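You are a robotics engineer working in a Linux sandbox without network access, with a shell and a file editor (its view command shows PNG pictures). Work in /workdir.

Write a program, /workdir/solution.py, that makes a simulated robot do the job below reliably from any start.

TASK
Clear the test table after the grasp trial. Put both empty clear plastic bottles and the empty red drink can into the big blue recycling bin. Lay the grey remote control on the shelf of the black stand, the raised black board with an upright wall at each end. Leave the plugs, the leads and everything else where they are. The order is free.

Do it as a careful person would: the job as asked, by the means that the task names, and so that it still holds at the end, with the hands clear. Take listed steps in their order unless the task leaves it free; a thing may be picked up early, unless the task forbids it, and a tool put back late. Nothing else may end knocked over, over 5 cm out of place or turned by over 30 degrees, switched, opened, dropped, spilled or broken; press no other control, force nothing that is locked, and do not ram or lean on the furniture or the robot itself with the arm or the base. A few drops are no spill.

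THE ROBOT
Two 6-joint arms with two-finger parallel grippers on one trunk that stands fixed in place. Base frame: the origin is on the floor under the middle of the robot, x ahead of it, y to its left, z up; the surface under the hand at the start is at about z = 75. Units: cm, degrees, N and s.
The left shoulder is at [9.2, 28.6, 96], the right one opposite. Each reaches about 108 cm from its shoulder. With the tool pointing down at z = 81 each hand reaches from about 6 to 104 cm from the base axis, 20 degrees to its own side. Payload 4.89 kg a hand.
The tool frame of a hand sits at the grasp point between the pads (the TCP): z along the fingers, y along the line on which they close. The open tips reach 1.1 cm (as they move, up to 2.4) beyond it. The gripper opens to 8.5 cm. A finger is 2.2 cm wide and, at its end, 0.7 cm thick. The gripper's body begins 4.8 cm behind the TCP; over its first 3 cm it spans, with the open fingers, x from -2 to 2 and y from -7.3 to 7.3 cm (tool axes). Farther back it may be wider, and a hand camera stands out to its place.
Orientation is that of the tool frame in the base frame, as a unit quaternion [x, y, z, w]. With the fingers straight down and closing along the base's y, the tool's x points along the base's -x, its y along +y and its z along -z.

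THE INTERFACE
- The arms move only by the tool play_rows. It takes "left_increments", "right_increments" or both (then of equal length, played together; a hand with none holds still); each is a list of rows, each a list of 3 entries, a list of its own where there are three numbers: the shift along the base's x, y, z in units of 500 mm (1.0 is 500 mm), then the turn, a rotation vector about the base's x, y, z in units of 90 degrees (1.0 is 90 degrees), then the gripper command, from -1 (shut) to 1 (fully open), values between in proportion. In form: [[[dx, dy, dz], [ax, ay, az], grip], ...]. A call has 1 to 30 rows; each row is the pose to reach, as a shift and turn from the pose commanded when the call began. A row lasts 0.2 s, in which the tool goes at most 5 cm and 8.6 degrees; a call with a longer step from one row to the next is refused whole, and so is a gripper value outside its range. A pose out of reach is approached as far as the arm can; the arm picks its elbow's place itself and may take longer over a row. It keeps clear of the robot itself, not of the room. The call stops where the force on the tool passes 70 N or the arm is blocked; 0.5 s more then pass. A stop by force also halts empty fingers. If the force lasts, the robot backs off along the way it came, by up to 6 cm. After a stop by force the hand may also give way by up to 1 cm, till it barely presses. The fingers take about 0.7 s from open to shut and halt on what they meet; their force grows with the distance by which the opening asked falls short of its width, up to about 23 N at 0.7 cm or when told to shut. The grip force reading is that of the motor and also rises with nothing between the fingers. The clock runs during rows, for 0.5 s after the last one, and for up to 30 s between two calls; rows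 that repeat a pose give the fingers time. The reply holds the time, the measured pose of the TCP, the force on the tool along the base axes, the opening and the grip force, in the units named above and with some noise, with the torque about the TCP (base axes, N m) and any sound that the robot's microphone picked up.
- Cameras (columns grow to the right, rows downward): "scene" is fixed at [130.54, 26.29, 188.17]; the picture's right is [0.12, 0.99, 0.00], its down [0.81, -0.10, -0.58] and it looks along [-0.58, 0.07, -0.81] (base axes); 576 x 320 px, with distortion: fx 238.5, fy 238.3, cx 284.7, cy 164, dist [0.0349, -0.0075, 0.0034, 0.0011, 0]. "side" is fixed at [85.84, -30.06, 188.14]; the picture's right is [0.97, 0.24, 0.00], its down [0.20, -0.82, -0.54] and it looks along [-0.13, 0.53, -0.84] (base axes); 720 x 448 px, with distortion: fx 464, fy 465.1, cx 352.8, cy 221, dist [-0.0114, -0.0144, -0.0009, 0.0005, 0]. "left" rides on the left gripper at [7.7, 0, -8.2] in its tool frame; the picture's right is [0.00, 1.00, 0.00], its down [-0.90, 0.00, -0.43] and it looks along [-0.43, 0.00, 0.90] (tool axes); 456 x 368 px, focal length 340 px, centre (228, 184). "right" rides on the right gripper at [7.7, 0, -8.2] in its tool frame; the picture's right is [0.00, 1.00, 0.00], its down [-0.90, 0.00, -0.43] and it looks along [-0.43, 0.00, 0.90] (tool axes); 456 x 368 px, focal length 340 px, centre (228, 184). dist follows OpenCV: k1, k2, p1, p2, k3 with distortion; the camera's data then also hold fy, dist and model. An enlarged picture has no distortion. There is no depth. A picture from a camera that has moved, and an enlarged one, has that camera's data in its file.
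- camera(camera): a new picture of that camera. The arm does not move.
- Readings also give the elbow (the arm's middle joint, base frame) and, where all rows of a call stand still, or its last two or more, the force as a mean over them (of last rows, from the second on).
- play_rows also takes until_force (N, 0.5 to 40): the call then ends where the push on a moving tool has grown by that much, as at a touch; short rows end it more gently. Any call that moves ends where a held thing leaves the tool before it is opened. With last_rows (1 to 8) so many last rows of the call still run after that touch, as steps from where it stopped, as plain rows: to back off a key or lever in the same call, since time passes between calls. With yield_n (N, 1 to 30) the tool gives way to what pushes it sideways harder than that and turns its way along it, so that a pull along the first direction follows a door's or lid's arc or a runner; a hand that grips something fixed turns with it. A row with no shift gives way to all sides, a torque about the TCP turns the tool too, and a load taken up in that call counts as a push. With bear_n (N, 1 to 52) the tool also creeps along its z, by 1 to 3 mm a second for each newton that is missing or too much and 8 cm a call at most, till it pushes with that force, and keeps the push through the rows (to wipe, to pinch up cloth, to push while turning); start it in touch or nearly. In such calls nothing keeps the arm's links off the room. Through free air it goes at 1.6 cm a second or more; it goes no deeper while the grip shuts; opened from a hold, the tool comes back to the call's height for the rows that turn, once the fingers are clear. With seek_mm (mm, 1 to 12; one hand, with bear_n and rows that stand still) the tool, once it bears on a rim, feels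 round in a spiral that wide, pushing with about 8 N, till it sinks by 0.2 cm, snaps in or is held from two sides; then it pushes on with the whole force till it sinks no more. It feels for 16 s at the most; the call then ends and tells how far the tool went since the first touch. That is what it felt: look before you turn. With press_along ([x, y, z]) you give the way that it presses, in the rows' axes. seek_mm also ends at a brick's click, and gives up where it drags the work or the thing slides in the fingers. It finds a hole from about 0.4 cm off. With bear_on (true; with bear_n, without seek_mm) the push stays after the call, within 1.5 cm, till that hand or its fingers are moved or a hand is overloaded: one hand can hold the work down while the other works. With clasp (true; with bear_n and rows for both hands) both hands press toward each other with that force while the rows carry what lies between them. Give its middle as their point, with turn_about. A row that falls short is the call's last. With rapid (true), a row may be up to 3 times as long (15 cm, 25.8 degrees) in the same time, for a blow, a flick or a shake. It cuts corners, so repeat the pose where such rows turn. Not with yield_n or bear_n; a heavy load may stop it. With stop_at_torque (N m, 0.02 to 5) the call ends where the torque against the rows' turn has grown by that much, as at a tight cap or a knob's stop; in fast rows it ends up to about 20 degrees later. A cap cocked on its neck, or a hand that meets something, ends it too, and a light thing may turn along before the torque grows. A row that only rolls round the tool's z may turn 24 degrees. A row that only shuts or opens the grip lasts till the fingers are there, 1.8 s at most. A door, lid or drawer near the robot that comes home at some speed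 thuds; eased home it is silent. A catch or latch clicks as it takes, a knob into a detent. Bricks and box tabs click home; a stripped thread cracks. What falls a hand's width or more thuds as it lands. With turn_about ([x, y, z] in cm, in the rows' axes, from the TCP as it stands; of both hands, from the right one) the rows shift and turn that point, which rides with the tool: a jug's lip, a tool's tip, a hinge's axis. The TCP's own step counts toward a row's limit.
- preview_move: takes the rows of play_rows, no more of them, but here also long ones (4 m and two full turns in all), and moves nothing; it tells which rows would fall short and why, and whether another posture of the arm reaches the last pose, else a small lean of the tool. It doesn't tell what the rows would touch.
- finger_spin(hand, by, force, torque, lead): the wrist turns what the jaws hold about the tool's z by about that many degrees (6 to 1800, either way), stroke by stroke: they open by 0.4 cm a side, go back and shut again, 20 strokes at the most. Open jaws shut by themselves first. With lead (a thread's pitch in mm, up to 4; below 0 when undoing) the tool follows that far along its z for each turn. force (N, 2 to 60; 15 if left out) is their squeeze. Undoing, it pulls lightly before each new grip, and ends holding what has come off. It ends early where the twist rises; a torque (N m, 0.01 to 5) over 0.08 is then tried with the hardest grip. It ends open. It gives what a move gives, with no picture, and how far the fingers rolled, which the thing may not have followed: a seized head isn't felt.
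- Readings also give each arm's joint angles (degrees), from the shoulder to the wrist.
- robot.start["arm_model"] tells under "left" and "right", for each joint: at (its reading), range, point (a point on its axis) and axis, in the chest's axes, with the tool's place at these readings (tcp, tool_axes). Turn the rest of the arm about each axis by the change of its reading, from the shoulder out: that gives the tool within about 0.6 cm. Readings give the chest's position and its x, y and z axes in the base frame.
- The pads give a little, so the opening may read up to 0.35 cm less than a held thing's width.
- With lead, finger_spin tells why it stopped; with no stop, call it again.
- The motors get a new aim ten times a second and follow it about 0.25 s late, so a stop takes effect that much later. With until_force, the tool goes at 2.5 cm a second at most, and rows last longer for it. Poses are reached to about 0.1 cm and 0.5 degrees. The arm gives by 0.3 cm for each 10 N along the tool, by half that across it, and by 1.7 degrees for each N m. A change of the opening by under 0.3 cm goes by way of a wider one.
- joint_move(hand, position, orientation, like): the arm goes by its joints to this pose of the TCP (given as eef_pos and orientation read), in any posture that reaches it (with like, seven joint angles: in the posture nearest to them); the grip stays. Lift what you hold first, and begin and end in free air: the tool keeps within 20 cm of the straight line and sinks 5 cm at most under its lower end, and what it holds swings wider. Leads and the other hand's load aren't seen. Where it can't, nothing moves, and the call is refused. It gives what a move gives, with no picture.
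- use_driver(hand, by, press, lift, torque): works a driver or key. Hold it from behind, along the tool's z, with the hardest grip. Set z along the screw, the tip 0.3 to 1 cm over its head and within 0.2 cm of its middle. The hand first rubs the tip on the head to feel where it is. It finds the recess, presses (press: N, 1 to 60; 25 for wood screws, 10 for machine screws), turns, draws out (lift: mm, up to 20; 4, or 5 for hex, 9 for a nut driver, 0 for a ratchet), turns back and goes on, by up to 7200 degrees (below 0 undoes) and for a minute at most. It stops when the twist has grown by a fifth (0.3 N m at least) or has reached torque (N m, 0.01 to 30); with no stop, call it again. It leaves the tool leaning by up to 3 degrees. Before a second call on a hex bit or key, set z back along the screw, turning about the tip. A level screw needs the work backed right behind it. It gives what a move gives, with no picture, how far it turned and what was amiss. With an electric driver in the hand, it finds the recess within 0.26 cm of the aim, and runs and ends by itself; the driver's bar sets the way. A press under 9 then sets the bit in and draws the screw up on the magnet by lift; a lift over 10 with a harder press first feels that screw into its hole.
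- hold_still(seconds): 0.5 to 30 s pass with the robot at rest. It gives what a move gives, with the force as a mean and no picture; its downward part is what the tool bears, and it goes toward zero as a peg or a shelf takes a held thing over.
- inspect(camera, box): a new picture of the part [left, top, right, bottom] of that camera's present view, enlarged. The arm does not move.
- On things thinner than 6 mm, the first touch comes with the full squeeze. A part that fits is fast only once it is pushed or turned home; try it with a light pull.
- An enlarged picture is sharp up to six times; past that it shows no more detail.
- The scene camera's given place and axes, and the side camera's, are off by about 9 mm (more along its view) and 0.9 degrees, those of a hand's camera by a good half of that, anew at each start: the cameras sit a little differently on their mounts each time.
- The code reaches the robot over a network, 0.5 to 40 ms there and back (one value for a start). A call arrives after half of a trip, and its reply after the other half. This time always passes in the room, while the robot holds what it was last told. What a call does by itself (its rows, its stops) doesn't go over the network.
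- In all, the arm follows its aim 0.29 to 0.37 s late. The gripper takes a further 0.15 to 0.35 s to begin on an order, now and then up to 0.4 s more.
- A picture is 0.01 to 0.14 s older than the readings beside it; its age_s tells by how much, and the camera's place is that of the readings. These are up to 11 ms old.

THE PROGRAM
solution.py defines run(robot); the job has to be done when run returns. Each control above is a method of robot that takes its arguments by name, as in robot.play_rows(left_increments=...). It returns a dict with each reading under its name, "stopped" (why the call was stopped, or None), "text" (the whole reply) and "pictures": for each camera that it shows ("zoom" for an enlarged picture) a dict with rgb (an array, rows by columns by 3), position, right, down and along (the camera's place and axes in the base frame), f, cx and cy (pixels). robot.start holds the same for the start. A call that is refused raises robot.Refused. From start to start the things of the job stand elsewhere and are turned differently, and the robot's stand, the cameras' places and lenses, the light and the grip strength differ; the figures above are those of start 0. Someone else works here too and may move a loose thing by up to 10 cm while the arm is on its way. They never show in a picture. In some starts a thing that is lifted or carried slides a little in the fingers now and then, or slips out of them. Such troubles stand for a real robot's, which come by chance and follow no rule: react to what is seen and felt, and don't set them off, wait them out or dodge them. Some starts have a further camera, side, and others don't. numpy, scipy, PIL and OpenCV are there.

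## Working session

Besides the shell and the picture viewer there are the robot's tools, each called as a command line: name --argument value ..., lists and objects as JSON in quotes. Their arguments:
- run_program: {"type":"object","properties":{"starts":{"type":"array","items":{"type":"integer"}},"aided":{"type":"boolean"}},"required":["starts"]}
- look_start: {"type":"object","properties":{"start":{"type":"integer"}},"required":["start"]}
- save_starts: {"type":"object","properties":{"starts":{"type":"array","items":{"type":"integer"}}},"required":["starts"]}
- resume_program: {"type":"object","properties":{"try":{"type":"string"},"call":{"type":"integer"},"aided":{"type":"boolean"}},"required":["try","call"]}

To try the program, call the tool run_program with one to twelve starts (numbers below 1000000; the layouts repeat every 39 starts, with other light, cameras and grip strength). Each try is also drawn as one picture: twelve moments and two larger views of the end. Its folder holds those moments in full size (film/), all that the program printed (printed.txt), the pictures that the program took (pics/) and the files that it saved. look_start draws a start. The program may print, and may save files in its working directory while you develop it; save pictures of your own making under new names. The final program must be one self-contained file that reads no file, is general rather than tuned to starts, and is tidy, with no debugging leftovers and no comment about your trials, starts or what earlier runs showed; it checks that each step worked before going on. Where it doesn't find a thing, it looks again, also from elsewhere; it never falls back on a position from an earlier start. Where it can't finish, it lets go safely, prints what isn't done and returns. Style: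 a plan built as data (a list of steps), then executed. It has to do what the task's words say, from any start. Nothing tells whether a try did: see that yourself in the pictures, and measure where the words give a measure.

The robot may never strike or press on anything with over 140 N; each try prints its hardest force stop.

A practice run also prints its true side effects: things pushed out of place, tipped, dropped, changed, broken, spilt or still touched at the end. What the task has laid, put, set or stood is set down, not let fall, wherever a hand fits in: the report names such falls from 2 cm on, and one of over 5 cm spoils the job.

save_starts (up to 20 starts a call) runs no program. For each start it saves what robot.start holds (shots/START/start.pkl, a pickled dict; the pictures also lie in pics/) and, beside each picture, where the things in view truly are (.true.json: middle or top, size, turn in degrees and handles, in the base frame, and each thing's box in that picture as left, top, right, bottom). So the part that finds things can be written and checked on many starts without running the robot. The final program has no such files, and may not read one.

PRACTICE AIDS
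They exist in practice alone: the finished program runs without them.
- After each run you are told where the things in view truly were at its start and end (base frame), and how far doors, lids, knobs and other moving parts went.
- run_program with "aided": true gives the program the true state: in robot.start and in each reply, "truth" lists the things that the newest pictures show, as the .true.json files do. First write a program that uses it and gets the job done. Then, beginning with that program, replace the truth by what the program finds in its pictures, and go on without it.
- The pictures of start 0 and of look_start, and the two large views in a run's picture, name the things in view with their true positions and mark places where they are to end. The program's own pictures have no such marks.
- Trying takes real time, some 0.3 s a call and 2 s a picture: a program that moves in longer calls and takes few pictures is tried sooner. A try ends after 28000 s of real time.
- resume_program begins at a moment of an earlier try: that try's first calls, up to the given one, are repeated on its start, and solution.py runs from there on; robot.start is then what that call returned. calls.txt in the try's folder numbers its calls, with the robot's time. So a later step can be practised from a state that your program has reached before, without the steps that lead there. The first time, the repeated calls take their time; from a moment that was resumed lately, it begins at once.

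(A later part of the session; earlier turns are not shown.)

```bash
cd /workdir && sed -n 1480,2017p solution.py
```

```text
        self.doubted = None       # where a thing last seemed to have been moved from
        self.look_alikes = []     # what seemed to be a thing until it was seen from close by

    # -- getting about

    def clearance(self, hand, joints):
        self.world.joints = {name: self.body.joints(name) for name in HANDS}
        return self.world.clearance(hand, joints, self.body.opening(hand), self.loads.get(hand))

    def at_rest(self):
        """The room as it is when the idle arm has been parked."""
        return replace(self.world, joints=dict.fromkeys(HANDS, PARKED))

    def path_to(self, hand, joints):
        """A free path to the posture, or None. A held thing is kept low where that can be done."""
        start, clearance = self.body.joints(hand), partial(self.clearance, hand)
        ceiling = tool_pose(hand, np.array([start, joints]))[:, 2, 3].max() + HEADROOM

        def under_ceiling(postures):
            return np.minimum(clearance(postures), ceiling - tool_pose(hand, postures)[:, 2, 3])

        low = hand in self.loads and find_path(start, joints, under_ceiling, self.rng)
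        return low or find_path(start, joints, clearance, self.rng)

    def travel(self, hand, joints):
        for _ in range(8):
            if np.abs(joints - self.body.joints(hand)).max() < 1:
                return
            path = self.path_to(hand, joints)
            if not path:
                break
            legs = legs_of(path, partial(self.world.near_bin, hand, load=self.loads.get(hand)))
            if all(self.go_along(hand, *leg) for leg in legs):
                return
        raise Trouble("there is no free way")

    def go_along(self, hand, start, end, near_bin):
        """One leg of a path; near the bin after a glance at it, and feeling the way down. False calls for a new path."""
        if near_bin and self.glance_at_bin():
            return False
        sinks = tool_pose(hand, end)[2, 3] < tool_pose(hand, start)[2, 3]
        care = {"step": 1.0, "until_force": 5} if near_bin and sinks else {}
        stopped = self.body.sweep(hand, start, end, **care)
        if stopped and not by_slip(stopped):
            self.body.sweep(hand, self.body.joints(hand), start, step=2)
            raise Trouble("the arm met something on its way")
        if stopped and hand in self.loads and not self.body.holds(hand):
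            raise Trouble(stopped)
        return not stopped

    def park(self, hand):
        if np.abs(PARKED - self.body.joints(hand)).max() > 3:
            self.travel(hand, PARKED)

    def go_to(self, hand, pose):
        self.park(other(hand))
        self.travel(hand, solve_joints(hand, pose))

    # -- looking

    def look_at(self, point, distance, tilt, avoid):
        """A view of the point by a free hand, unlike those to avoid, to which it is added. None where there is none."""
        postures = {hand: self.body.joints(hand) for hand in HANDS if hand not in self.loads}
        found = plan_view(self.at_rest(), postures, point, distance, tilt, avoid)
        if not found:
            return None
        hand, pose = found
        avoid.append(pose @ CAMERA)
        try:
            self.go_to(hand, pose)
        except Trouble:
            return None
        self.body.set_grip(hand, FULL_OPENING)
        return self.eyes.from_hand(hand)

    def missing(self):
        return [kind for kind, count in WANTED.items() if sum(t.kind == kind for t in self.world.things) < count]

    def delivered(self, kind):
        return sum(t.kind == kind and self.world.in_place(t) for t in self.world.things)

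    def waiting(self, kind):
        """The things of this kind that are not yet in their place, the most promising first."""
        things = [t for t in self.world.things if t.kind == kind and not self.world.in_place(t)]
        return sorted(things, key=lambda t: (t.setbacks, t.middle[0]))

    def sightings(self, view, kinds, known):
        """The believed Sightings outside the bin that are none of the known things, the best first."""
        view.cover(map(shell, known))
        sightings = [s for s in sight_things(view, self.world, kinds) if believed(s) and not self.world.in_bin(s.thing)]
        return sorted(sightings, key=lambda sighting: -sighting.quality)

    def notice(self, view):
        """Adds the missing things that this view shows."""
        for sighting in self.sightings(view, self.missing(), self.world.things + self.look_alikes):
            thing = sighting.thing
            if thing.kind in self.missing() and all(np.linalg.norm(t.middle - thing.middle) > 4.5 for t in self.world.things):
                self.world.things.append(thing)

    def search(self, kinds):
        """Looks the table over from two sides, and into the bin, until a thing of these kinds is missing no more."""
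        points = list(place_points(self.world.stand, VANTAGE_POINTS))
        if self.last_seen is not None:
            points = sorted([np.r_[self.last_seen[:2], TABLE], *points], key=lambda p: np.linalg.norm(p - self.last_seen))
        stations = [(point, []) for point in points]
        self.world.floor = OVER_THINGS
        try:
            for tilt, leeway in ((24, 0), (36, 10)):
                self.world.leeway = leeway
                for point, avoid in stations:
                    if not set(kinds) & set(self.missing()):
                        return
                    view = self.look_at(point, 52, tilt, avoid)
                    if view:
                        self.notice(view)
                self.look_alikes = []
                self.look_for_stray(kinds)
        finally:
            self.world.floor, self.world.leeway = TABLE, 0

    def look_for_stray(self, kinds):
        """Adds a bottle or the can that slipped out of the fingers and is seen to have fallen into the bin."""
        kinds = [kind for kind in kinds if kind in self.missing() and kind != "remote"]
        if kinds and self.last_seen is not None and np.linalg.norm(self.last_seen[:2] - self.world.bin) < 2 * BIN_RIM:
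            spot = self.new_in_bin(self.world.things)
            if spot is not None:
                self.world.things.append(Thing(kinds[0], frame(np.r_[spot, BIN_FLOOR + OUTLINES[kinds[0]][-1, 0]], Z, X)))

    def examine(self, thing):
        """Measures the thing's pose from close by, and forgets the thing when it is not there."""
        others, avoid = self.world.without(thing).things, []
        for _ in range(3):
            view = self.look_at(thing.middle, 32, 36 if thing.standing else 0, avoid)
            if not view:
                continue
            sightings = self.sightings(view, [thing.kind], others) + [fit([view], thing)]
            sightings = [s for s in sightings if believed(s) and np.linalg.norm(s.thing.middle - thing.middle) < 16]
            if sightings:
                seen = max(sightings, key=lambda sighting: sighting.quality).thing
                centred = np.linalg.norm(seen.middle - thing.middle) < 3.8
                thing.pose, avoid = seen.pose, []
                if centred:
                    if thing.kind == "remote":
                        thing.pose = frame(thing.middle, thing.axis, Z if shows_buttons(view, thing) else -Z)
                    return
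        self.world = self.world.without(thing)
        self.look_alikes.append(thing)
        raise Trouble(f"the {thing.kind} is not where it was seen")

    def overviews(self):
        """Wide views of the table, time after time from other postures."""
        for posture in LOOKOUTS:
            for hand in HANDS:
                self.travel(hand, posture)
            yield [self.eyes.from_hand(hand) for hand in HANDS] + [self.eyes.from_afar()]

    def spot_bin(self):
        """Finds the bin roughly, wherever it is; the hands stay above its height meanwhile."""
        floor, self.world.floor = self.world.floor, OVER_BIN
        try:
            sighting = next((s for s in map(sight_bin, self.overviews()) if s and s.cue > 0.3), None)
        finally:
            self.world.floor = floor
        if not sighting:
            raise Trouble("the bin is not to be seen")
        self.world.shift_bin(sighting.thing.middle[:2])

    def measure_bin(self, carried=False):
        """Measures the bin's place from above and returns the view. Where someone else has put it, it belongs."""
        avoid = []
        for attempt, distance in enumerate((42, 42, 42, 55, 55)):
            if attempt == 2:
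                self.spot_bin()
            view = self.look_at(np.r_[self.world.bin, TABLE + BIN_HEIGHT], distance, 0, avoid)
            sighting = view and sight_bin([view])
            if believed(sighting):
                break
        else:
            raise Trouble("the bin is not to be seen")
        spot = sighting.thing.middle[:2]
        if self.bin_measured is None:
            self.bin_home = spot
        elif not carried and np.linalg.norm(spot - self.bin_measured) > 3:
            self.bin_home = self.bin_home + spot - self.bin_measured
        self.world.shift_bin(spot)
        self.bin_measured = spot
        from_afar, _ = self.bin_from_afar(spot)
        self.scene_error = self.scene_error if from_afar is None else from_afar - spot
        return view

    def new_in_bin(self, known):
        """Where the bin is seen to hold something besides the known things, or None."""
        view = self.measure_bin()
        view.cover(map(shell, known))
        return stray_in_bin(view, self.world.bin)

    def bin_from_afar(self, spot):
        return track_bin(self.eyes.from_afar(np.r_[spot, TABLE + BIN_HEIGHT / 2]), spot)

    def glance_at_bin(self):
        """Takes note if the scene camera shows that the bin has been moved, and tells whether it did."""
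        if self.scene_error is None:
            return False
        expected = self.world.bin + self.scene_error
        seen, gain = self.bin_from_afar(expected)
        if seen is None or gain < 0.12 or np.linalg.norm(seen - expected) < 2.5:
            return False
        self.world.shift_bin(seen - self.scene_error)
        return True

    def follow_bin(self):
        """Measures the bin anew if it seems to have been moved since it was last measured, and tells whether it did."""
        self.glance_at_bin()
        if np.linalg.norm(self.world.bin - self.bin_measured) < 1:
            return False
        self.measure_bin()
        return True

    def seems_moved(self, hand, thing):
        """Whether the hand's camera misses the thing at its place. A place that has been measured again is trusted."""
        false_alarm = self.doubted is not None and np.linalg.norm(self.doubted - thing.middle) < 1
        if false_alarm or still_there(self.eyes.from_hand(hand), thing):
            return False
        self.doubted = thing.middle
        return True

    # -- handling

    def go_in(self, reach, thing):
        """Goes to the hover pose, makes sure that nothing has been moved and goes on to the goal."""
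        self.body.set_grip(reach.hand, reach.opening)
        try:
            self.go_to(reach.hand, reach.hover)
        except Trouble:
            self.world.shunned.append(reach)
            raise
        if self.follow_bin():
            raise Trouble("the bin has been moved")
        if self.seems_moved(reach.hand, thing):
            raise Trouble(f"the {thing.kind} seems to have been moved")
        if self.body.glide(reach.hand, reach.goal, step=0.5, until_force=4):
            touch = self.body.pose(reach.hand)
            if not thing.setbacks or np.linalg.norm((touch - reach.goal)[:3, 3]) > 1.3:
                self.body.glide(reach.hand, reach.hover)
                self.world.shunned.append(reach)
                raise Trouble("the hand met something on its way in")
            reach.goal = shifted(touch, 0.2 * Z)  # a thing that has fallen may lie on something, such as a lead
            self.body.glide(reach.hand, reach.goal)

    def take(self, thing, grasp, reach):
        hand = reach.hand
        self.go_in(reach, thing)
        if not self.body.squeeze(hand, grasp.width, SQUEEZE[thing.kind]):
            self.world.shunned.append(reach)
            self.body.set_grip(hand, reach.opening)
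            self.body.glide(hand, reach.hover)
            raise Trouble(f"the fingers missed the {thing.kind}")
        self.world = self.world.without(thing)
        self.loads[hand] = load_of(thing.kind, grasp.held)
        self.body.glide(hand, shifted(reach.goal, 1.5 * Z), step=0.6)
        self.body.glide(hand, reach.hover, step=1.5)

    def check_hold(self, hand, kind):
        if not self.body.holds(hand):
            self.loads, self.last_seen = {}, self.body.pose(hand)[:3, 3]
            raise Trouble(f"the {kind} slipped out of the fingers")

    def carry(self, kind, transfer):
        """Brings the held thing to where it touches down: at its place or, failing that, where it was taken."""
        hand, reach, grasp, tried = transfer.place.hand, transfer.place, transfer.grasp, []
        for attempt in range(8):
            self.check_hold(hand, kind)
            if attempt:
                reach = attempt < 6 and transfer.destination(self.at_rest(), hand, kind, grasp.held, grasp.width, tried=tried)
                reach = reach or transfer.pick
            try:
                self.go_to(hand, reach.hover)
                if attempt < 4 and self.follow_bin():
                    continue
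            except Trouble:
                self.check_hold(hand, kind)
                self.world.shunned.append(reach)
                continue
            self.check_hold(hand, kind)
            short = self.lower(kind, reach)
            if self.body.holds(hand) and (short < 2.5 or len(tried) > 2):
                return reach
            tried.append((reach.goal @ grasp.held)[:3, 3])
            self.body.glide(hand, reach.hover)
        raise Trouble(f"there is no place for the {kind}")

    def lower(self, kind, reach):
        """Lowers the held thing until it touches. Returns how far short of the goal that was."""
        hand = reach.hand
        if not self.body.glide(hand, shifted(reach.goal, 1.5 * Z), step=0.5, until_force=4):
            self.body.glide(hand, shifted(reach.goal, -0.8 * Z), step=0.15, until_force=2.5)
        askew = kind == "remote" and self.body.pose(hand)[2, 3] > reach.goal[2, 3] + 0.6
        if askew and self.body.holds(hand):
            self.body.glide(hand, reach.goal, step=0.3, until_force=8)
        return self.body.pose(hand)[2, 3] - reach.goal[2, 3]

    def release(self, hand, opening, way_out):
        self.body.set_grip(hand, opening)
        self.loads = {}
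        start = self.body.pose(hand)
        self.body.glide(hand, shifted(start, 4 * unit(way_out)), step=1)
        self.body.glide(hand, shifted(start, way_out), step=2)

    def set_down(self, kind, transfer):
        """Brings the held thing to its place and looks at what came of it."""
        reach = self.carry(kind, transfer)
        placed = Thing(kind, reach.goal @ transfer.grasp.held)
        self.world.things.append(placed)
        self.last_seen = placed.middle
        self.release(reach.hand, reach.opening, (reach.hover - self.body.pose(reach.hand))[:3, 3])
        if self.world.in_bin(placed):
            if self.new_in_bin(self.world.things[:-1]) is None:
                self.world.things.pop()
                raise Trouble(f"the {kind} is not to be seen in the bin")
        elif self.world.in_place(placed):
            self.examine(placed)

    def shift(self, thing, transfer):
        self.take(thing, transfer.grasp, transfer.pick)
        self.set_down(thing.kind, transfer)

    def take_over(self, offer, reach, grasp):
        """Offers the held remote and closes the other hand on it. Tells whether that worked."""
        try:
            self.go_to(offer.hand, offer.goal)
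            self.body.set_grip(reach.hand, reach.opening)
            self.travel(reach.hand, solve_joints(reach.hand, reach.hover))
        except Trouble:
            return False
        arrived = self.body.holds(offer.hand) and not self.body.glide(reach.hand, reach.goal, step=0.5, until_force=4)
        if arrived and self.body.squeeze(reach.hand, grasp.width, SQUEEZE["remote"]):
            return True
        self.body.set_grip(reach.hand, reach.opening)
        self.body.glide(reach.hand, reach.hover)
        return False

    def turn_over(self, remote, handover):
        offer, onward = handover.offer, handover.onward
        self.take(remote, handover.grasp, handover.pick)
        if not self.take_over(offer, onward.pick, onward.grasp):
            self.set_down("remote", Transfer(handover.grasp, handover.pick, handover.pick, reach_onto_shelf))
            self.world.shunned.append(handover.pick)
            raise Trouble("the other hand missed the remote")
        self.release(offer.hand, offer.opening, (offer.hover - offer.goal)[:3, 3])
        self.loads[onward.pick.hand] = load_of("remote", onward.grasp.held)
        self.set_down("remote", replace(onward, pick=onward.place))

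    def swing(self, remote, swing):
        hand = swing.pick.hand
        self.go_in(swing.pick, remote)
        self.body.glide(hand, shifted(swing.pick.goal, swing.stroke), step=0.5, until_force=10)
        self.body.glide(hand, shifted(self.body.pose(hand), -0.08 * swing.stroke), step=1)
        self.body.glide(hand, shifted(self.body.pose(hand), 6 * Z))
        remote.pose = swing.outcome

    def pinch_rim(self, reach):
        hand = reach.hand
        self.go_in(reach, bin_at(self.world.bin))
        if not self.seems_moved(hand, bin_at(self.world.bin)):
            self.body.set_grip(hand, 0)
        if not self.body.holds(hand):
            self.body.set_grip(hand, reach.opening)
            self.body.glide(hand, reach.hover)
            raise Trouble("the bin's rim is not where it was seen")

    def move_bin(self, spot, reach):
        """Pinches the bin's rim and carries it just above the table."""
        hand = reach.hand
        try:
            self.pinch_rim(reach)
        except Trouble:
            self.measure_bin()
            raise
        self.body.glide(hand, shifted(reach.goal, 0.6 * Z), step=0.3)
        for corner in bin_route(self.world.bin, spot)[1:]:
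            if self.body.glide(hand, shifted(reach.goal, np.r_[corner - self.world.bin, 0.6]), step=0.5, until_force=10):
                break
        self.body.glide(hand, shifted(self.body.pose(hand), -0.6 * Z), step=0.3)
        self.bin_measured = self.world.bin + (self.body.pose(hand) - reach.goal)[:2, 3]
        self.world.shift_bin(self.bin_measured)
        self.release(hand, reach.opening, 7 * Z)
        self.measure_bin(carried=True)

    def let_go(self):
        """Sets whatever is still held down on what is under it."""
        for hand in list(self.loads):
            start = self.body.pose(hand)
            self.body.glide(hand, shifted(start, (TABLE - start[2, 3]) * Z), step=0.5, until_force=3)
            self.last_seen = self.body.pose(hand)[:3, 3]
            self.release(hand, min(self.body.opening(hand) + 2, FULL_OPENING), start[:3, 3] - self.last_seen + 2 * Z)

    def advance(self, thing):
        """One move toward bringing the thing to its place."""
        self.last_seen, self.world.leeway = thing.middle, thing.leeway
        self.examine(thing)
        self.follow_bin()
        if self.world.in_place(thing):
            return
        move = plan_job(self.at_rest(), thing)
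        if isinstance(move, Swing):
            self.swing(thing, move)
        elif isinstance(move, Handover):
            self.turn_over(thing, move)
        elif move:
            self.shift(thing, move)
        else:
            self.measure_bin()
            spot = find_bin_spot(self.at_rest(), thing, self.bin_home)
            if spot is None:
                self.world.shunned = []
                thing.leeway += 4
                raise Trouble(f"the {thing.kind} is out of reach")
            self.move_bin(spot, plan_bin_move(self.at_rest(), spot))

    # -- the steps of the plan

    def calibrate(self):
        self.stand_clear()
        for hand in HANDS:
            for posture in OVER_NEAR_TABLE:
                if hand not in self.eyes.calibrated:
                    self.travel(hand, posture)
                    self.eyes.from_hand(hand)
            self.park(hand)

    def find_bin(self):
        self.spot_bin()
        self.measure_bin()
        self.world.floor = OVER_THINGS

    def find_stand(self):
        for views in self.overviews():
            rough, avoid = rough_stand(views), []
            shelf = place_points(rough, np.array([(-12, 0, SHELF_HEIGHT)]))[0]
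            close = [view for view in (self.look_at(shelf, 55, 30, avoid) for _ in range(2)) if view]
            pose, quality = fit_stand(close + views[:2], rough)
            if quality > 0.2:
                self.world.stand = pose
                return
        raise Trouble("the stand is not to be seen")

    def find_things(self):
        self.search(WANTED)
        if self.missing():
            raise Trouble("not seen: " + ", ".join(self.missing()))

    def deliver(self, kind, count):
        """Works until so many things of this kind are in their place."""
        self.world.shunned = []
        for thing in self.world.things:
            thing.setbacks = 0
        for _ in range(24):
            if self.delivered(kind) < count and kind in self.missing():
                self.search([kind])
            if self.delivered(kind) >= count:
                return
            if not self.waiting(kind):
                raise Trouble(f"the {kind} is not to be seen")
            thing = self.waiting(kind)[0]
            try:
                self.advance(thing)
            except Trouble as trouble:
                print(f"{trouble}; trying again")
                self.let_go()
                thing.setbacks += 1
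                if all(t.setbacks >= 6 for t in self.waiting(kind) + [thing]):
                    raise
        raise Trouble("too many attempts")

    def restore_bin(self):
        for _ in range(6):
            if np.linalg.norm(self.world.bin - self.bin_home) < 2.5:
                return
            try:
                self.measure_bin()
                way_back = plan_bin_return(self.at_rest(), self.bin_home)
                if way_back:
                    self.move_bin(*way_back)
            except Trouble as trouble:
                print(f"{trouble}; trying again")
        raise Trouble("the bin cannot be brought back")

    def stand_clear(self):
        for hand in sorted(HANDS, key=lambda hand: -self.body.pose(hand)[2, 3]):
            self.park(hand)


# ---------------------------------------------------------------- the plan

@dataclass
class Step:
    aim: str
    action: callable
    essential: bool = False  # the later steps cannot do without it


PLAN = [
    Step("calibrate the hand cameras", Worker.calibrate, essential=True),
    Step("find the recycling bin", Worker.find_bin, essential=True),
    Step("find the black stand", Worker.find_stand, essential=True),
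    Step("find the bottles, the can and the remote", Worker.find_things),
    Step("put the can into the bin", partial(Worker.deliver, kind="can", count=1)),
    Step("put one bottle into the bin", partial(Worker.deliver, kind="bottle", count=1)),
    Step("put the other bottle into the bin", partial(Worker.deliver, kind="bottle", count=2)),
    Step("lay the remote on the shelf", partial(Worker.deliver, kind="remote", count=1)),
    Step("leave the bin where it belongs", Worker.restore_bin),
    Step("bring the hands clear", Worker.stand_clear),
]


def execute(worker, steps):
    """Carries the steps out. Returns those that are not done, each with the reason."""
    undone = []
    for i, step in enumerate(steps):
        try:
            step.action(worker)
        except Trouble as trouble:
            undone.append((step, trouble))
            if step.essential:
                return undone + [(later, "not begun") for later in steps[i + 1:]]
    return undone


def run(robot):
    worker, steps = Worker(robot), PLAN
    for _ in range(3):
        undone = execute(worker, steps)
        if not undone:
            print("All is done.")
            return
        steps = PLAN[PLAN.index(undone[0][0]):]
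    for step, reason in undone:
        print(f"Not done: {step.aim} ({reason})")
```

View /workdir/my/end063_0.png

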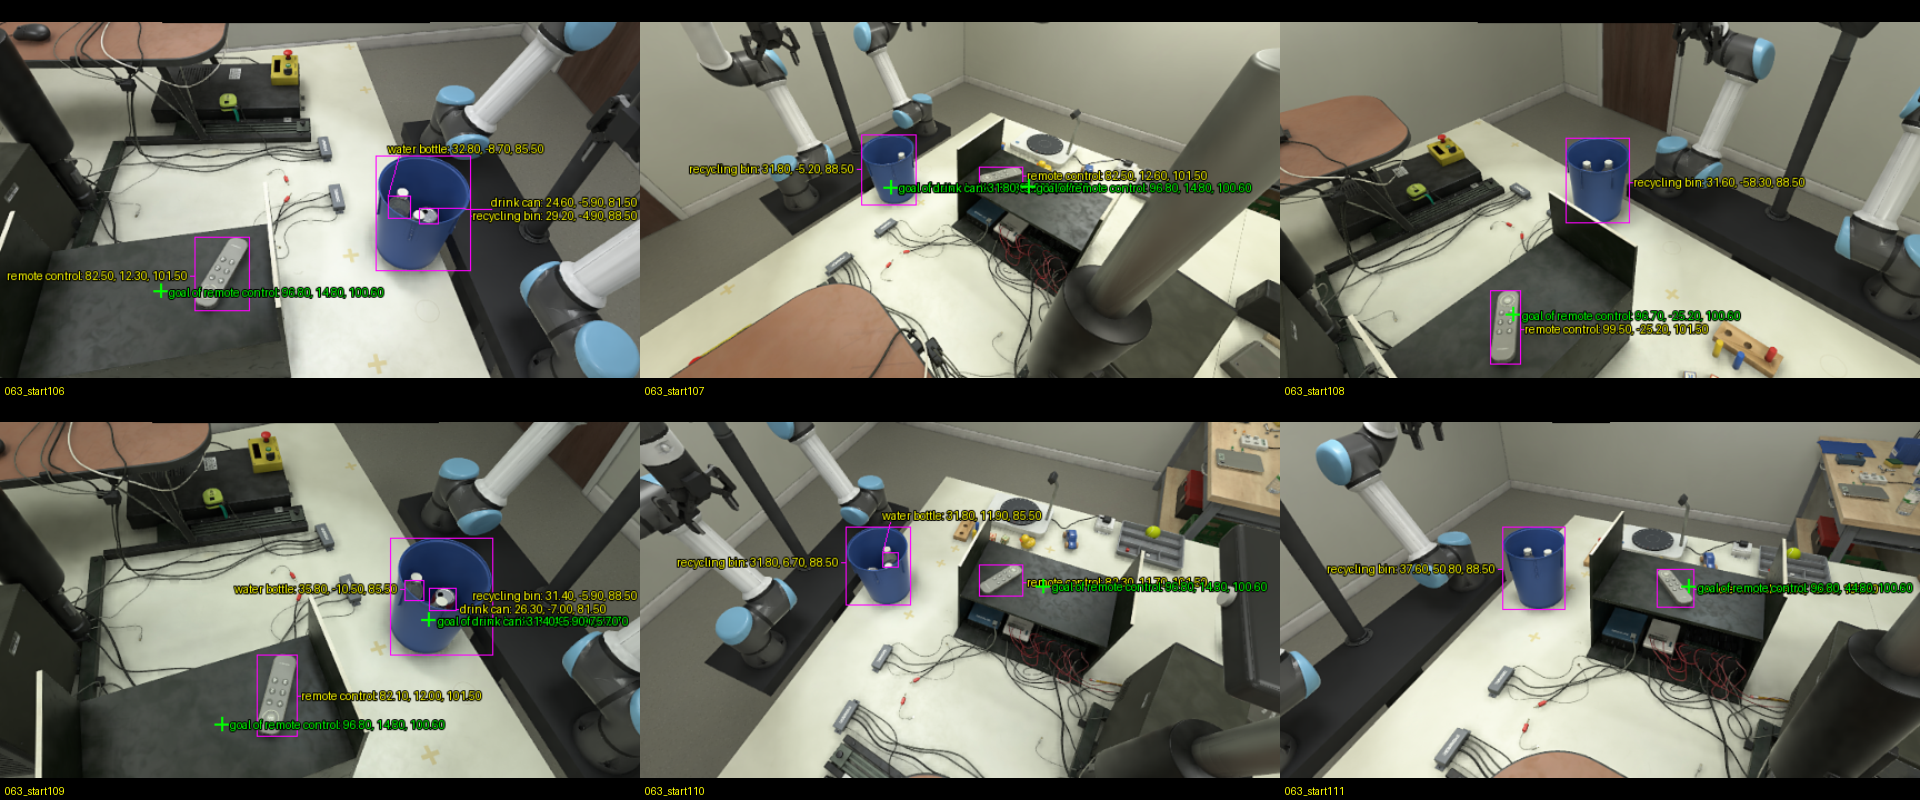

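View /workdir/my/end063_1.png

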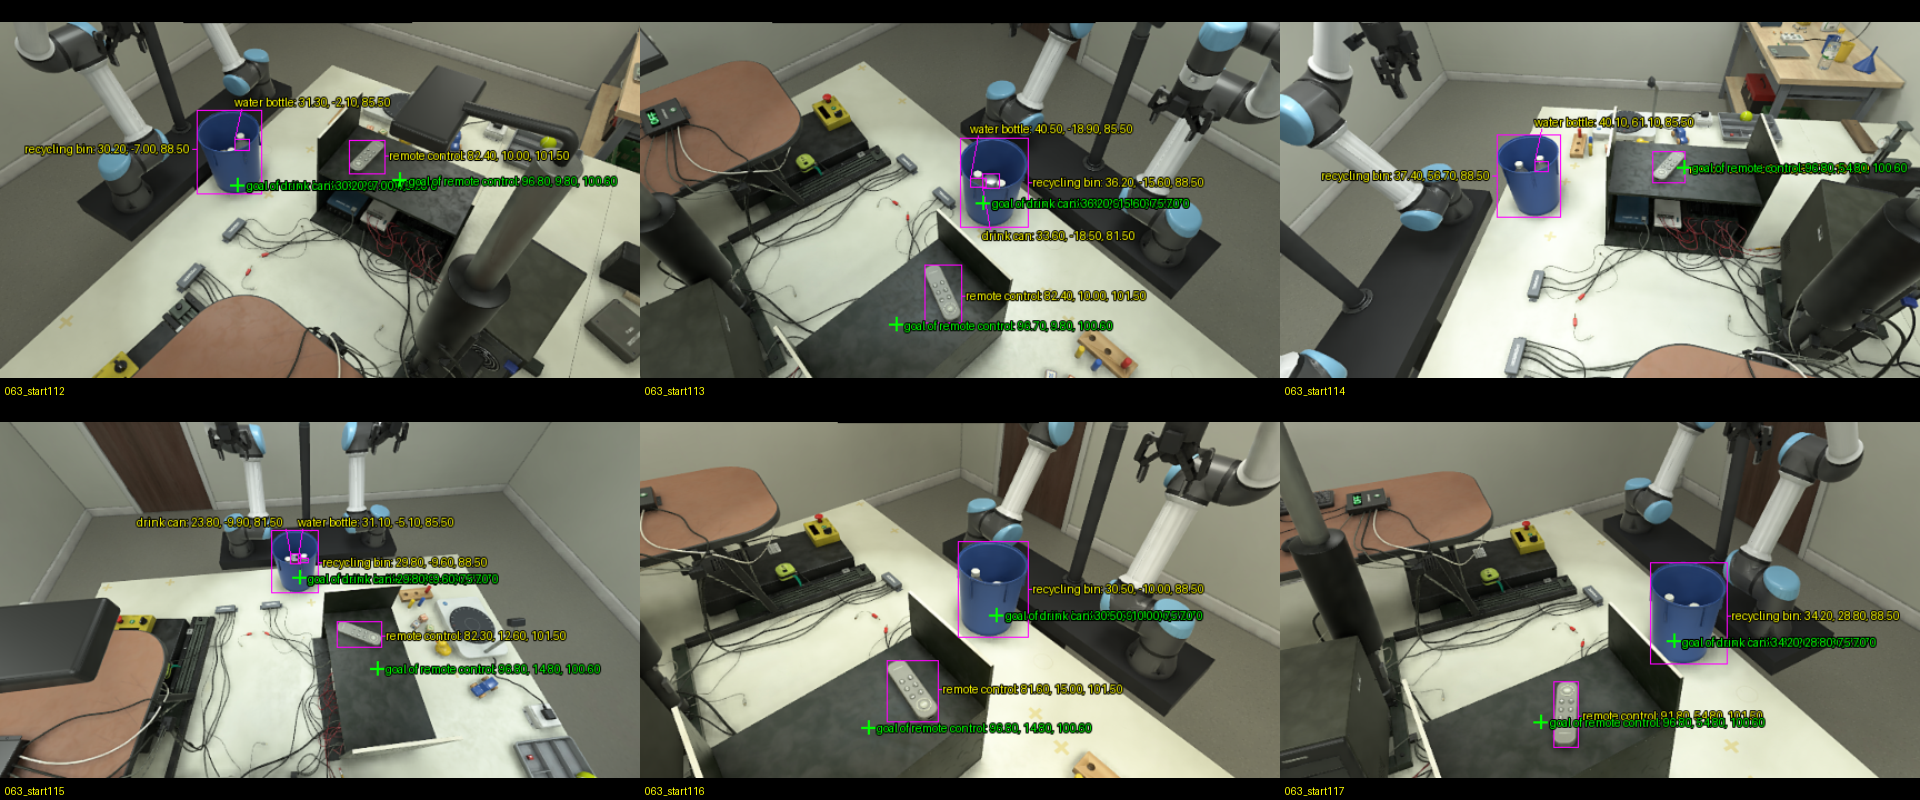

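run_program --starts '[119]'

```text
start 119: the simulator could not run this start; take another
```

run_program --starts '[118,120,121,122,123,124,125,126,127,128,129,130]'

```text
start 118: the program ran to its end; ended at 549 s after 260 calls; force stops 0; side effects: none; picture: runs/065_start118/film.png
truly, at the start (base frame, cm): water bottle middle [69.4, -34.9, 78.1], turned -121.0 degrees; recycling bin middle [31.2, 0.8, 88.5], turned 160.0 degrees; water bottle middle [83.1, -19.7, 78.1], turned -21.0 degrees; drink can middle [61.3, 21.8, 81.1], turned 5.0 degrees; remote control middle [106.9, -31.2, 75.9], turned -103.0 degrees; black stand shelf top [96.8, 14.8, 100.6], turned -90.0 degrees
truly, at the end (base frame, cm): water bottle middle [31.3, 7.1, 85.5], turned -17.0 degrees; recycling bin middle [31.2, 0.8, 88.5], turned 160.0 degrees; water bottle middle [35.7, -1.4, 85.5], turned 15.0 degrees; drink can middle [27.1, -2.0, 81.5], turned -140.0 degrees; remote control middle [82.5, 12.1, 101.5], turned -120.0 degrees; black stand shelf top [96.8, 14.8, 100.6], turned -90.0 degrees
truly, parts that move: rail carriage slides from 0 (shut) to 90 (open) mm: 0 at the start, 0 to 0 on the way, 0 at the end; remote page four button slides from 0 (shut) to 1 (open) mm: -0 at the start, -0 to -0 on the way, -0 at the end; remote page two button slides from 0 (shut) to 1 (open) mm: -0 at the start, -0 to -0 on the way, -0 at the end; remote page three button slides from 0 (shut) to 1 (open) mm: -0 at the start, -0 to -0 on the way, -0 at the end; remote dimmer button slides from 0 (shut) to 1 (open) mm: -0 at the start, -0 to -0 on the way, -0 at the end; remote page one button slides from 0 (shut) to 1 (open) mm: -0 at the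 start, -0 to -0 on the way, -0 at the end; remote brighter button slides from 0 (shut) to 1 (open) mm: -0 at the start, -0 to -0 on the way, -0 at the end; remote power button slides from 0 (shut) to 1 (open) mm: -0 at the start, -0 to -0 on the way, -0 at the end
All is done.

start 120: the program ran to its end; ended at 462 s after 238 calls; force stops 0; side effects: none; picture: runs/065_start120/film.png
truly, at the start (base frame, cm): water bottle middle [69.4, -34.9, 78.1], turned -121.0 degrees; recycling bin middle [31.9, 3.8, 88.5], turned 87.0 degrees; water bottle middle [83.1, -19.7, 78.1], turned -21.0 degrees; drink can middle [65.4, 24.2, 81.1], turned 121.0 degrees; remote control middle [101.8, -27.5, 75.9], turned 84.0 degrees; black stand shelf top [96.8, 14.8, 100.6], turned -90.0 degrees
truly, at the end (base frame, cm): water bottle middle [32.0, 8.5, 85.5], turned 4.0 degrees; recycling bin middle [31.9, 3.8, 88.5], turned 87.0 degrees; water bottle middle [36.3, 1.2, 85.5], turned 15.0 degrees; drink can middle [27.3, 1.1, 81.5], turned -28.0 degrees; remote control middle [82.3, 12.3, 101.5], turned 60.0 degrees; black stand shelf top [96.8, 14.8, 100.6], turned -90.0 degrees
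truly, parts that move: remote brighter button slides from 0 (shut) to 1 (open) mm: -0 at the start, -0 to -0 on the way, -0 at the end; remote power button slides from 0 (shut) to 1 (open) mm: -0 at the start, -0 to -0 on the way, -0 at the end; remote dimmer button slides from 0 (shut) to 1 (open) mm: -0 at the start, -0 to -0 on the way, -0 at the end; remote page two button slides from 0 (shut) to 1 (open) mm: -0 at the start, -0 to -0 on the way, -0 at the end; remote page one button slides from 0 (shut) to 1 (open) mm: -0 at the start, -0 to -0 on the way, -0 at the end; remote page three button slides from 0 (shut) to 1 (open) mm: -0 at the start, -0 to -0 on the way, -0 at the end; remote page four button slides from 0 (shut) to 1 (open) mm: -0 at the start, -0 to -0 on the way, -0 at the end
the remote seems to have been moved; trying again
All is done.

start 121: the program ran to its end; ended at 499 s after 249 calls; force stops 0; side effects: none; picture: runs/065_start121/film.png
truly, at the start (base frame, cm): water bottle middle [69.4, -34.9, 78.1], turned -121.0 degrees; recycling bin middle [33.3, -5.3, 88.5], turned -83.0 degrees; water bottle middle [83.1, -19.7, 78.1], turned -21.0 degrees; drink can middle [29.0, 35.4, 81.1], turned -177.0 degrees; remote control middle [98.9, -30.6, 75.9], turned 88.0 degrees; black stand shelf top [96.8, 14.8, 100.6], turned -90.0 degrees
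truly, at the end (base frame, cm): water bottle middle [34.7, -0.6, 85.5], turned -105.0 degrees; recycling bin middle [33.3, -5.3, 88.5], turned -83.0 degrees; water bottle middle [37.1, -8.8, 85.5], turned 0.0 degrees; drink can middle [28.6, -6.4, 81.5], turned -58.0 degrees; remote control middle [82.3, 12.4, 101.5], turned 83.0 degrees; black stand shelf top [96.8, 14.8, 100.6], turned -90.0 degrees
truly, parts that move: rail carriage slides from 0 (shut) to 90 (open) mm: 0 at the start, 0 to 0 on the way, 0 at the end; remote power button slides from 0 (shut) to 1 (open) mm: -0 at the start, -0 to -0 on the way, -0 at the end; remote brighter button slides from 0 (shut) to 1 (open) mm: -0 at the start, -0 to -0 on the way, -0 at the end; remote page one button slides from 0 (shut) to 1 (open) mm: -0 at the start, -0 to -0 on the way, -0 at the end; remote page three button slides from 0 (shut) to 1 (open) mm: -0 at the start, -0 to -0 on the way, -0 at the end; remote dimmer button slides from 0 (shut) to 1 (open) mm: -0 at the start, -0 to -0 on the way, -0 at the end; remote page two button slides from 0 (shut) to 1 (open) mm: -0 at the start, -0 to -0 on the way, -0 at the end; remote page four button slides from 0 (shut) to 1 (open) mm: -0 at the start, -0 to -0 on the way, -0 at the end
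All is done.

start 122: the program ran to its end; ended at 597 s after 304 calls; force stops 0; side effects: none; picture: runs/065_start122/film.png
truly, at the start (base frame, cm): water bottle middle [69.4, -34.9, 78.1], turned -121.0 degrees; recycling bin middle [32.1, -0.9, 88.5], turned 83.0 degrees; water bottle middle [83.1, -19.7, 78.1], turned -21.0 degrees; drink can middle [56.1, 21.3, 81.1], turned -26.0 degrees; remote control middle [105.4, -31.1, 75.9], turned 73.0 degrees; black stand shelf top [96.8, 14.8, 100.6], turned -90.0 degrees
truly, at the end (base frame, cm): water bottle middle [36.5, 1.1, 85.5], turned 169.0 degrees; recycling bin middle [32.1, -0.9, 88.5], turned 83.0 degrees; water bottle middle [32.3, -6.6, 85.5], turned -136.0 degrees; drink can middle [28.1, 1.9, 81.5], turned 161.0 degrees; remote control middle [82.3, 12.4, 101.5], turned 60.0 degrees; black stand shelf top [96.8, 14.8, 100.6], turned -90.0 degrees
truly, parts that move: rail carriage slides from 0 (shut) to 90 (open) mm: 0 at the start, 0 to 0 on the way, 0 at the end; remote brighter button slides from 0 (shut) to 1 (open) mm: -0 at the start, -0 to -0 on the way, -0 at the end; remote power button slides from 0 (shut) to 1 (open) mm: -0 at the start, -0 to -0 on the way, -0 at the end; remote page one button slides from 0 (shut) to 1 (open) mm: -0 at the start, -0 to -0 on the way, -0 at the end; remote page three button slides from 0 (shut) to 1 (open) mm: -0 at the start, -0 to -0 on the way, -0 at the end; remote page two button slides from 0 (shut) to 1 (open) mm: -0 at the start, -0 to -0 on the way, -0 at the end; remote dimmer button slides from 0 (shut) to 1 (open) mm: -0 at the start, -0 to -0 on the way, -0 at the end; remote page four button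 slides from 0 (shut) to 1 (open) mm: -0 at the start, -0 to -0 on the way, -0 at the end
the bottle slipped out of the fingers; trying again
All is done.

start 123: the program ran to its end; ended at 609 s after 302 calls; force stops 0; side effects: none; picture: runs/065_start123/film.png
truly, at the start (base frame, cm): water bottle middle [69.4, 5.1, 78.1], turned -121.0 degrees; recycling bin middle [33.1, 28.5, 88.5], turned -16.0 degrees; water bottle middle [83.1, 20.3, 78.1], turned -21.0 degrees; drink can middle [24.4, 56.7, 81.1], turned 138.0 degrees; remote control middle [101.2, 11.7, 75.9], turned 38.0 degrees; black stand shelf top [96.8, 54.8, 100.6], turned -90.0 degrees
truly, at the end (base frame, cm): water bottle middle [37.5, 25.1, 85.5], turned 35.0 degrees; recycling bin middle [32.4, 28.2, 88.5], turned -11.0 degrees; water bottle middle [31.9, 33.0, 85.5], turned 120.0 degrees; drink can middle [28.8, 25.9, 81.5], turned -143.0 degrees; remote control middle [87.4, 55.2, 101.5], turned -72.0 degrees; black stand shelf top [96.8, 54.8, 100.6], turned -90.0 degrees
truly, parts that move: rail carriage slides from 0 (shut) to 90 (open) mm: 0 at the start, 0 to 0 on the way, 0 at the end; remote page three button slides from 0 (shut) to 1 (open) mm: -0 at the start, -0 to -0 on the way, -0 at the end; remote page four button slides from 0 (shut) to 1 (open) mm: -0 at the start, -0 to -0 on the way, -0 at the end; remote page one button slides from 0 (shut) to 1 (open) mm: -0 at the start, -0 to -0 on the way, -0 at the end; remote page two button slides from 0 (shut) to 1 (open) mm: -0 at the start, -0 to -0 on the way, -0 at the end; remote brighter button slides from 0 (shut) to 1 (open) mm: -0 at the start, -0 to -0 on the way, -0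 at the end; remote dimmer button slides from 0 (shut) to 1 (open) mm: -0 at the start, -0 to -0 on the way, -0 at the end; remote power button slides from 0 (shut) to 1 (open) mm: -0 at the start, -0 to -0 on the way, -0 at the end
All is done.

start 124: the program ran to its end; ended at 633 s after 303 calls; force stops 0; side effects: none; picture: runs/065_start124/film.png
truly, at the start (base frame, cm): water bottle middle [69.4, 5.1, 78.1], turned -121.0 degrees; recycling bin middle [35.1, 28.5, 88.5], turned -85.0 degrees; water bottle middle [83.1, 20.3, 78.1], turned -21.0 degrees; drink can middle [29.5, 72.1, 81.1], turned 59.0 degrees; remote control middle [105.7, 12.3, 75.9], turned -78.0 degrees; black stand shelf top [96.8, 54.8, 100.6], turned -90.0 degrees
truly, at the end (base frame, cm): water bottle middle [39.4, 25.6, 85.5], turned 61.0 degrees; recycling bin middle [35.0, 28.3, 88.5], turned -79.0 degrees; water bottle middle [34.9, 33.7, 85.5], turned 120.0 degrees; drink can middle [31.1, 26.0, 81.5], turned -164.0 degrees; remote control middle [91.9, 54.6, 101.5], turned 60.0 degrees; black stand shelf top [96.8, 54.8, 100.6], turned -90.0 degrees
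truly, parts that move: rail carriage slides from 0 (shut) to 90 (open) mm: 0 at the start, 0 to 0 on the way, 0 at the end; remote dimmer button slides from 0 (shut) to 1 (open) mm: -0 at the start, -0 to -0 on the way, -0 at the end; remote page two button slides from 0 (shut) to 1 (open) mm: -0 at the start, -0 to -0 on the way, -0 at the end; remote page four button slides from 0 (shut) to 1 (open) mm: -0 at the start, -0 to -0 on the way, -0 at the end; remote power button slides from 0 (shut) to 1 (open) mm: -0 at the start, -0 to -0 on the way, -0 at the end; remote brighter button slides from 0 (shut) to 1 (open) mm: -0 at the start, -0 to -0 on the way, -0 at the end; remote page one button slides from 0 (shut) to 1 (open) mm: -0 at the start, -0 to -0 on the way, -0 at the end; remote page three button slides from 0 (shut) to 1 (open) mm: -0 at the start, -0 to -0 on the way, -0 at the end
All is done.

start 125: the program ran to its end; ended at 466 s after 236 calls; force stops 0; side effects: none; picture: runs/065_start125/film.png
truly, at the start (base frame, cm): water bottle middle [69.4, -34.9, 78.1], turned -121.0 degrees; recycling bin middle [30.5, -4.0, 88.5], turned -170.0 degrees; water bottle middle [83.1, -19.7, 78.1], turned -21.0 degrees; drink can middle [34.7, 35.2, 81.1], turned -35.0 degrees; remote control middle [103.2, -26.7, 75.9], turned -117.0 degrees; black stand shelf top [96.8, 14.8, 100.6], turned -90.0 degrees
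truly, at the end (base frame, cm): water bottle middle [34.4, -1.6, 85.5], turned -150.0 degrees; recycling bin middle [30.5, -4.0, 88.5], turned -169.0 degrees; water bottle middle [30.3, -8.9, 85.5], turned -30.0 degrees; drink can middle [25.8, -1.4, 81.5], turned -20.0 degrees; remote control middle [82.4, 15.7, 101.5], turned -97.0 degrees; black stand shelf top [96.8, 14.8, 100.6], turned -90.0 degrees
truly, parts that move: turntable run button slides from 0 (shut) to 2 (open) mm: -0 at the start, -0 to -0 on the way, -0 at the end; rail carriage slides from 0 (shut) to 90 (open) mm: 0 at the start, 0 to 0 on the way, 0 at the end; remote dimmer button slides from 0 (shut) to 1 (open) mm: -0 at the start, -0 to -0 on the way, -0 at the end; remote page two button slides from 0 (shut) to 1 (open) mm: -0 at the start, -0 to -0 on the way, -0 at the end; remote power button slides from 0 (shut) to 1 (open) mm: -0 at the start, -0 to -0 on the way, -0 at the end; remote page four button slides from 0 (shut) to 1 (open) mm: -0 at the start, -0 to -0 on the way, -0 at the end; remote page one button slides from 0 (shut) to 1 (open) mm: -0 at the start, -0 to -0 on the way, -0 at the end; remote page three button slides from 0 (shut) to 1 (open) mm: -0 at the start, -0 to -0 on the way, -0 at the end
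All is done.

start 126: the program ran to its end; ended at 653 s after 329 calls; force stops 0; side effects: none; picture: runs/065_start126/film.png
truly, at the start (base frame, cm): water bottle middle [69.4, -4.9, 78.1], turned -121.0 degrees; recycling bin middle [32.4, 28.3, 88.5], turned 164.0 degrees; water bottle middle [83.1, 10.3, 78.1], turned -21.0 degrees; drink can middle [25.4, 60.0, 81.1], turned -109.0 degrees; remote control middle [95.4, -8.0, 75.9], turned 5.0 degrees; black stand shelf top [96.8, 44.8, 100.6], turned -90.0 degrees
truly, at the end (base frame, cm): water bottle middle [37.3, 25.4, 85.5], turned 77.0 degrees; recycling bin middle [32.4, 28.1, 88.5], turned 169.0 degrees; water bottle middle [32.0, 33.3, 85.5], turned -161.0 degrees; drink can middle [27.8, 25.7, 81.5], turned -17.0 degrees; remote control middle [85.1, 45.2, 101.5], turned 60.0 degrees; black stand shelf top [96.8, 44.8, 100.6], turned -90.0 degrees
truly, parts that move: rail carriage slides from 0 (shut) to 90 (open) mm: 0 at the start, 0 to 0 on the way, 0 at the end; arm supply main switch turns from 0 (shut) to 90 (open) degrees: 0 at the start, 0 to 0 on the way, 0 at the end; remote page three button slides from 0 (shut) to 1 (open) mm: -0 at the start, -0 to -0 on the way, -0 at the end; remote page four button slides from 0 (shut) to 1 (open) mm: -0 at the start, -0 to -0 on the way, -0 at the end; remote page one button slides from 0 (shut) to 1 (open) mm: -0 at the start, -0 to -0 on the way, -0 at the end; remote page two button slides from 0 (shut) to 1 (open) mm: -0 at the start, -0 to -0 on the way, -0 at the end; remote brighter button slides from 0 (shut) to 1 (open) mm: -0 at the start, -0 to -0 on the way, -0 at the end; remote dimmer button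 slides from 0 (shut) to 1 (open) mm: -0 at the start, -0 to -0 on the way, -0 at the end
All is done.

start 127: the program ran to its end; ended at 484 s after 255 calls; force stops 0; side effects: none; picture: runs/065_start127/film.png
truly, at the start (base frame, cm): water bottle middle [69.4, -39.9, 78.1], turned -121.0 degrees; recycling bin middle [33.9, -8.5, 88.5], turned -1.0 degrees; water bottle middle [83.1, -24.7, 78.1], turned -21.0 degrees; drink can middle [61.6, 32.3, 81.1], turned -125.0 degrees; remote control middle [102.2, -37.8, 75.9], turned 127.0 degrees; black stand shelf top [96.8, 9.8, 100.6], turned -90.0 degrees
truly, at the end (base frame, cm): water bottle middle [37.2, -11.9, 85.5], turned 76.0 degrees; recycling bin middle [33.9, -8.5, 88.5], turned -1.0 degrees; water bottle middle [35.3, -3.4, 85.5], turned 120.0 degrees; drink can middle [28.9, -9.9, 81.5], turned 68.0 degrees; remote control middle [82.4, 9.7, 101.5], turned -108.0 degrees; black stand shelf top [96.8, 9.8, 100.6], turned -90.0 degrees
truly, parts that move: turntable run button slides from 0 (shut) to 2 (open) mm: -0 at the start, -0 to -0 on the way, -0 at the end; turntable platter turns from 0 (shut) to 360 (open) degrees: 0 at the start, 0 to 0 on the way, 0 at the end; rail carriage slides from 0 (shut) to 90 (open) mm: 0 at the start, 0 to 0 on the way, 0 at the end; remote power button slides from 0 (shut) to 1 (open) mm: -0 at the start, -0 to -0 on the way, -0 at the end; remote brighter button slides from 0 (shut) to 1 (open) mm: -0 at the start, -0 to -0 on the way, -0 at the end; remote dimmer button slides from 0 (shut) to 1 (open) mm: -0 at the start, -0 to -0 on the way, -0 at the end; remote page one button slides from 0 (shut) to 1 (open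) mm: -0 at the start, -0 to -0 on the way, -0 at the end; remote page two button slides from 0 (shut) to 1 (open) mm: -0 at the start, -0 to -0 on the way, -0 at the end
the can seems to have been moved; trying again
All is done.

start 128: the program ran to its end; ended at 530 s after 268 calls; force stops 0; side effects: none; picture: runs/065_start128/film.png
truly, at the start (base frame, cm): water bottle middle [69.4, -39.9, 78.1], turned -121.0 degrees; recycling bin middle [31.4, -15.3, 88.5], turned -86.0 degrees; water bottle middle [83.1, -24.7, 78.1], turned -21.0 degrees; drink can middle [34.5, 19.7, 81.1], turned 99.0 degrees; remote control middle [98.0, -34.8, 75.9], turned -111.0 degrees; black stand shelf top [96.8, 9.8, 100.6], turned -90.0 degrees
truly, at the end (base frame, cm): water bottle middle [35.5, -17.1, 85.5], turned 74.0 degrees; recycling bin middle [31.6, -14.8, 88.5], turned -79.0 degrees; water bottle middle [33.0, -9.6, 85.5], turned 120.0 degrees; drink can middle [25.8, -16.9, 81.5], turned -50.0 degrees; remote control middle [82.2, 10.3, 101.5], turned -108.0 degrees; black stand shelf top [96.8, 9.8, 100.6], turned -90.0 degrees
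truly, parts that move: rail carriage slides from 0 (shut) to 90 (open) mm: 0 at the start, 0 to 0 on the way, 0 at the end; remote page four button slides from 0 (shut) to 1 (open) mm: -0 at the start, -0 to -0 on the way, -0 at the end; remote page two button slides from 0 (shut) to 1 (open) mm: -0 at the start, -0 to -0 on the way, -0 at the end; remote power button slides from 0 (shut) to 1 (open) mm: -0 at the start, -0 to -0 on the way, -0 at the end; remote dimmer button slides from 0 (shut) to 1 (open) mm: -0 at the start, -0 to -0 on the way, -0 at the end; remote brighter button slides from 0 (shut) to 1 (open) mm: -0 at the start, -0 to -0 on the way, -0 at the end; remote page one button slides from 0 (shut) to 1 (open) mm: -0 at the start, -0 to -0 on the way, -0 at the end; remote page three button slides from 0 (shut) to 1 (open) mm: -0 at the start, -0 to -0 on the way, -0 at the end
the can seems to have been moved; trying again
All is done.

start 129: the program ran to its end; ended at 482 s after 235 calls; force stops 0; side effects: none; picture: runs/065_start129/film.png
truly, at the start (base frame, cm): water bottle middle [69.4, -39.9, 78.1], turned -121.0 degrees; recycling bin middle [36.0, -4.7, 88.5], turned -88.0 degrees; water bottle middle [83.1, -24.7, 78.1], turned -21.0 degrees; drink can middle [54.8, 34.7, 81.1], turned -65.0 degrees; remote control middle [107.0, -31.8, 75.9], turned -99.0 degrees; black stand shelf top [96.8, 9.8, 100.6], turned -90.0 degrees
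truly, at the end (base frame, cm): water bottle middle [37.3, 0.0, 85.5], turned -170.0 degrees; recycling bin middle [36.0, -4.7, 88.5], turned -88.0 degrees; water bottle middle [39.6, -8.6, 85.5], turned 0.0 degrees; drink can middle [31.3, -5.5, 81.5], turned 120.0 degrees; remote control middle [82.1, 9.8, 101.5], turned -108.0 degrees; black stand shelf top [96.8, 9.8, 100.6], turned -90.0 degrees
truly, parts that move: turntable run button slides from 0 (shut) to 2 (open) mm: -0 at the start, -0 to -0 on the way, -0 at the end; turntable platter turns from 0 (shut) to 360 (open) degrees: 0 at the start, 0 to 0 on the way, 0 at the end; rail carriage slides from 0 (shut) to 90 (open) mm: 0 at the start, 0 to 0 on the way, 0 at the end; remote power button slides from 0 (shut) to 1 (open) mm: -0 at the start, -0 to -0 on the way, -0 at the end; remote page two button slides from 0 (shut) to 1 (open) mm: -0 at the start, -0 to -0 on the way, -0 at the end; remote page four button slides from 0 (shut) to 1 (open) mm: -0 at the start, -0 to -0 on the way, -0 at the end; remote dimmer button slides from 0 (shut) to 1 (open) mm: -0 at the start, -0 to -0 on the way, -0 at the end; remote page one button slides from 0 (shut) to 1 (open) mm: -0 at the start, -0 to -0 on the way, -0 at the end
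All is done.

start 130: the program ran to its end; ended at 518 s after 245 calls; force stops 0; side effects: none; picture: runs/065_start130/film.png
truly, at the start (base frame, cm): water bottle middle [69.4, -34.9, 78.1], turned -121.0 degrees; recycling bin middle [31.7, -1.4, 88.5], turned 25.0 degrees; water bottle middle [83.1, -19.7, 78.1], turned -21.0 degrees; drink can middle [65.4, 12.1, 81.1], turned -7.0 degrees; remote control middle [98.3, -29.9, 75.9], turned -93.0 degrees; black stand shelf top [96.8, 14.8, 100.6], turned -90.0 degrees
truly, at the end (base frame, cm): water bottle middle [32.9, 3.3, 85.5], turned -114.0 degrees; recycling bin middle [31.7, -1.4, 88.5], turned 25.0 degrees; water bottle middle [35.3, -5.4, 85.5], turned 0.0 degrees; drink can middle [27.2, -2.9, 81.5], turned -157.0 degrees; remote control middle [82.2, 12.1, 101.5], turned -120.0 degrees; black stand shelf top [96.8, 14.8, 100.6], turned -90.0 degrees
truly, parts that move: remote power button slides from 0 (shut) to 1 (open) mm: -0 at the start, -0 to -0 on the way, -0 at the end; remote page two button slides from 0 (shut) to 1 (open) mm: -0 at the start, -0 to -0 on the way, -0 at the end; remote page four button slides from 0 (shut) to 1 (open) mm: -0 at the start, -0 to -0 on the way, -0 at the end; remote dimmer button slides from 0 (shut) to 1 (open) mm: -0 at the start, -0 to -0 on the way, -0 at the end; remote page one button slides from 0 (shut) to 1 (open) mm: -0 at the start, -0 to -0 on the way, -0 at the end; remote page three button slides from 0 (shut) to 1 (open) mm: -0 at the start, -0 to -0 on the way, -0 at the end; remote brighter button slides from 0 (shut) to 1 (open) mm: -0 at the start, -0 to -0 on the way, -0 at the end; rail carriage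 slides from 0 (shut) to 90 (open) mm: 0 at the start, 0 to 0 on the way, 0 at the end
All is done.
```

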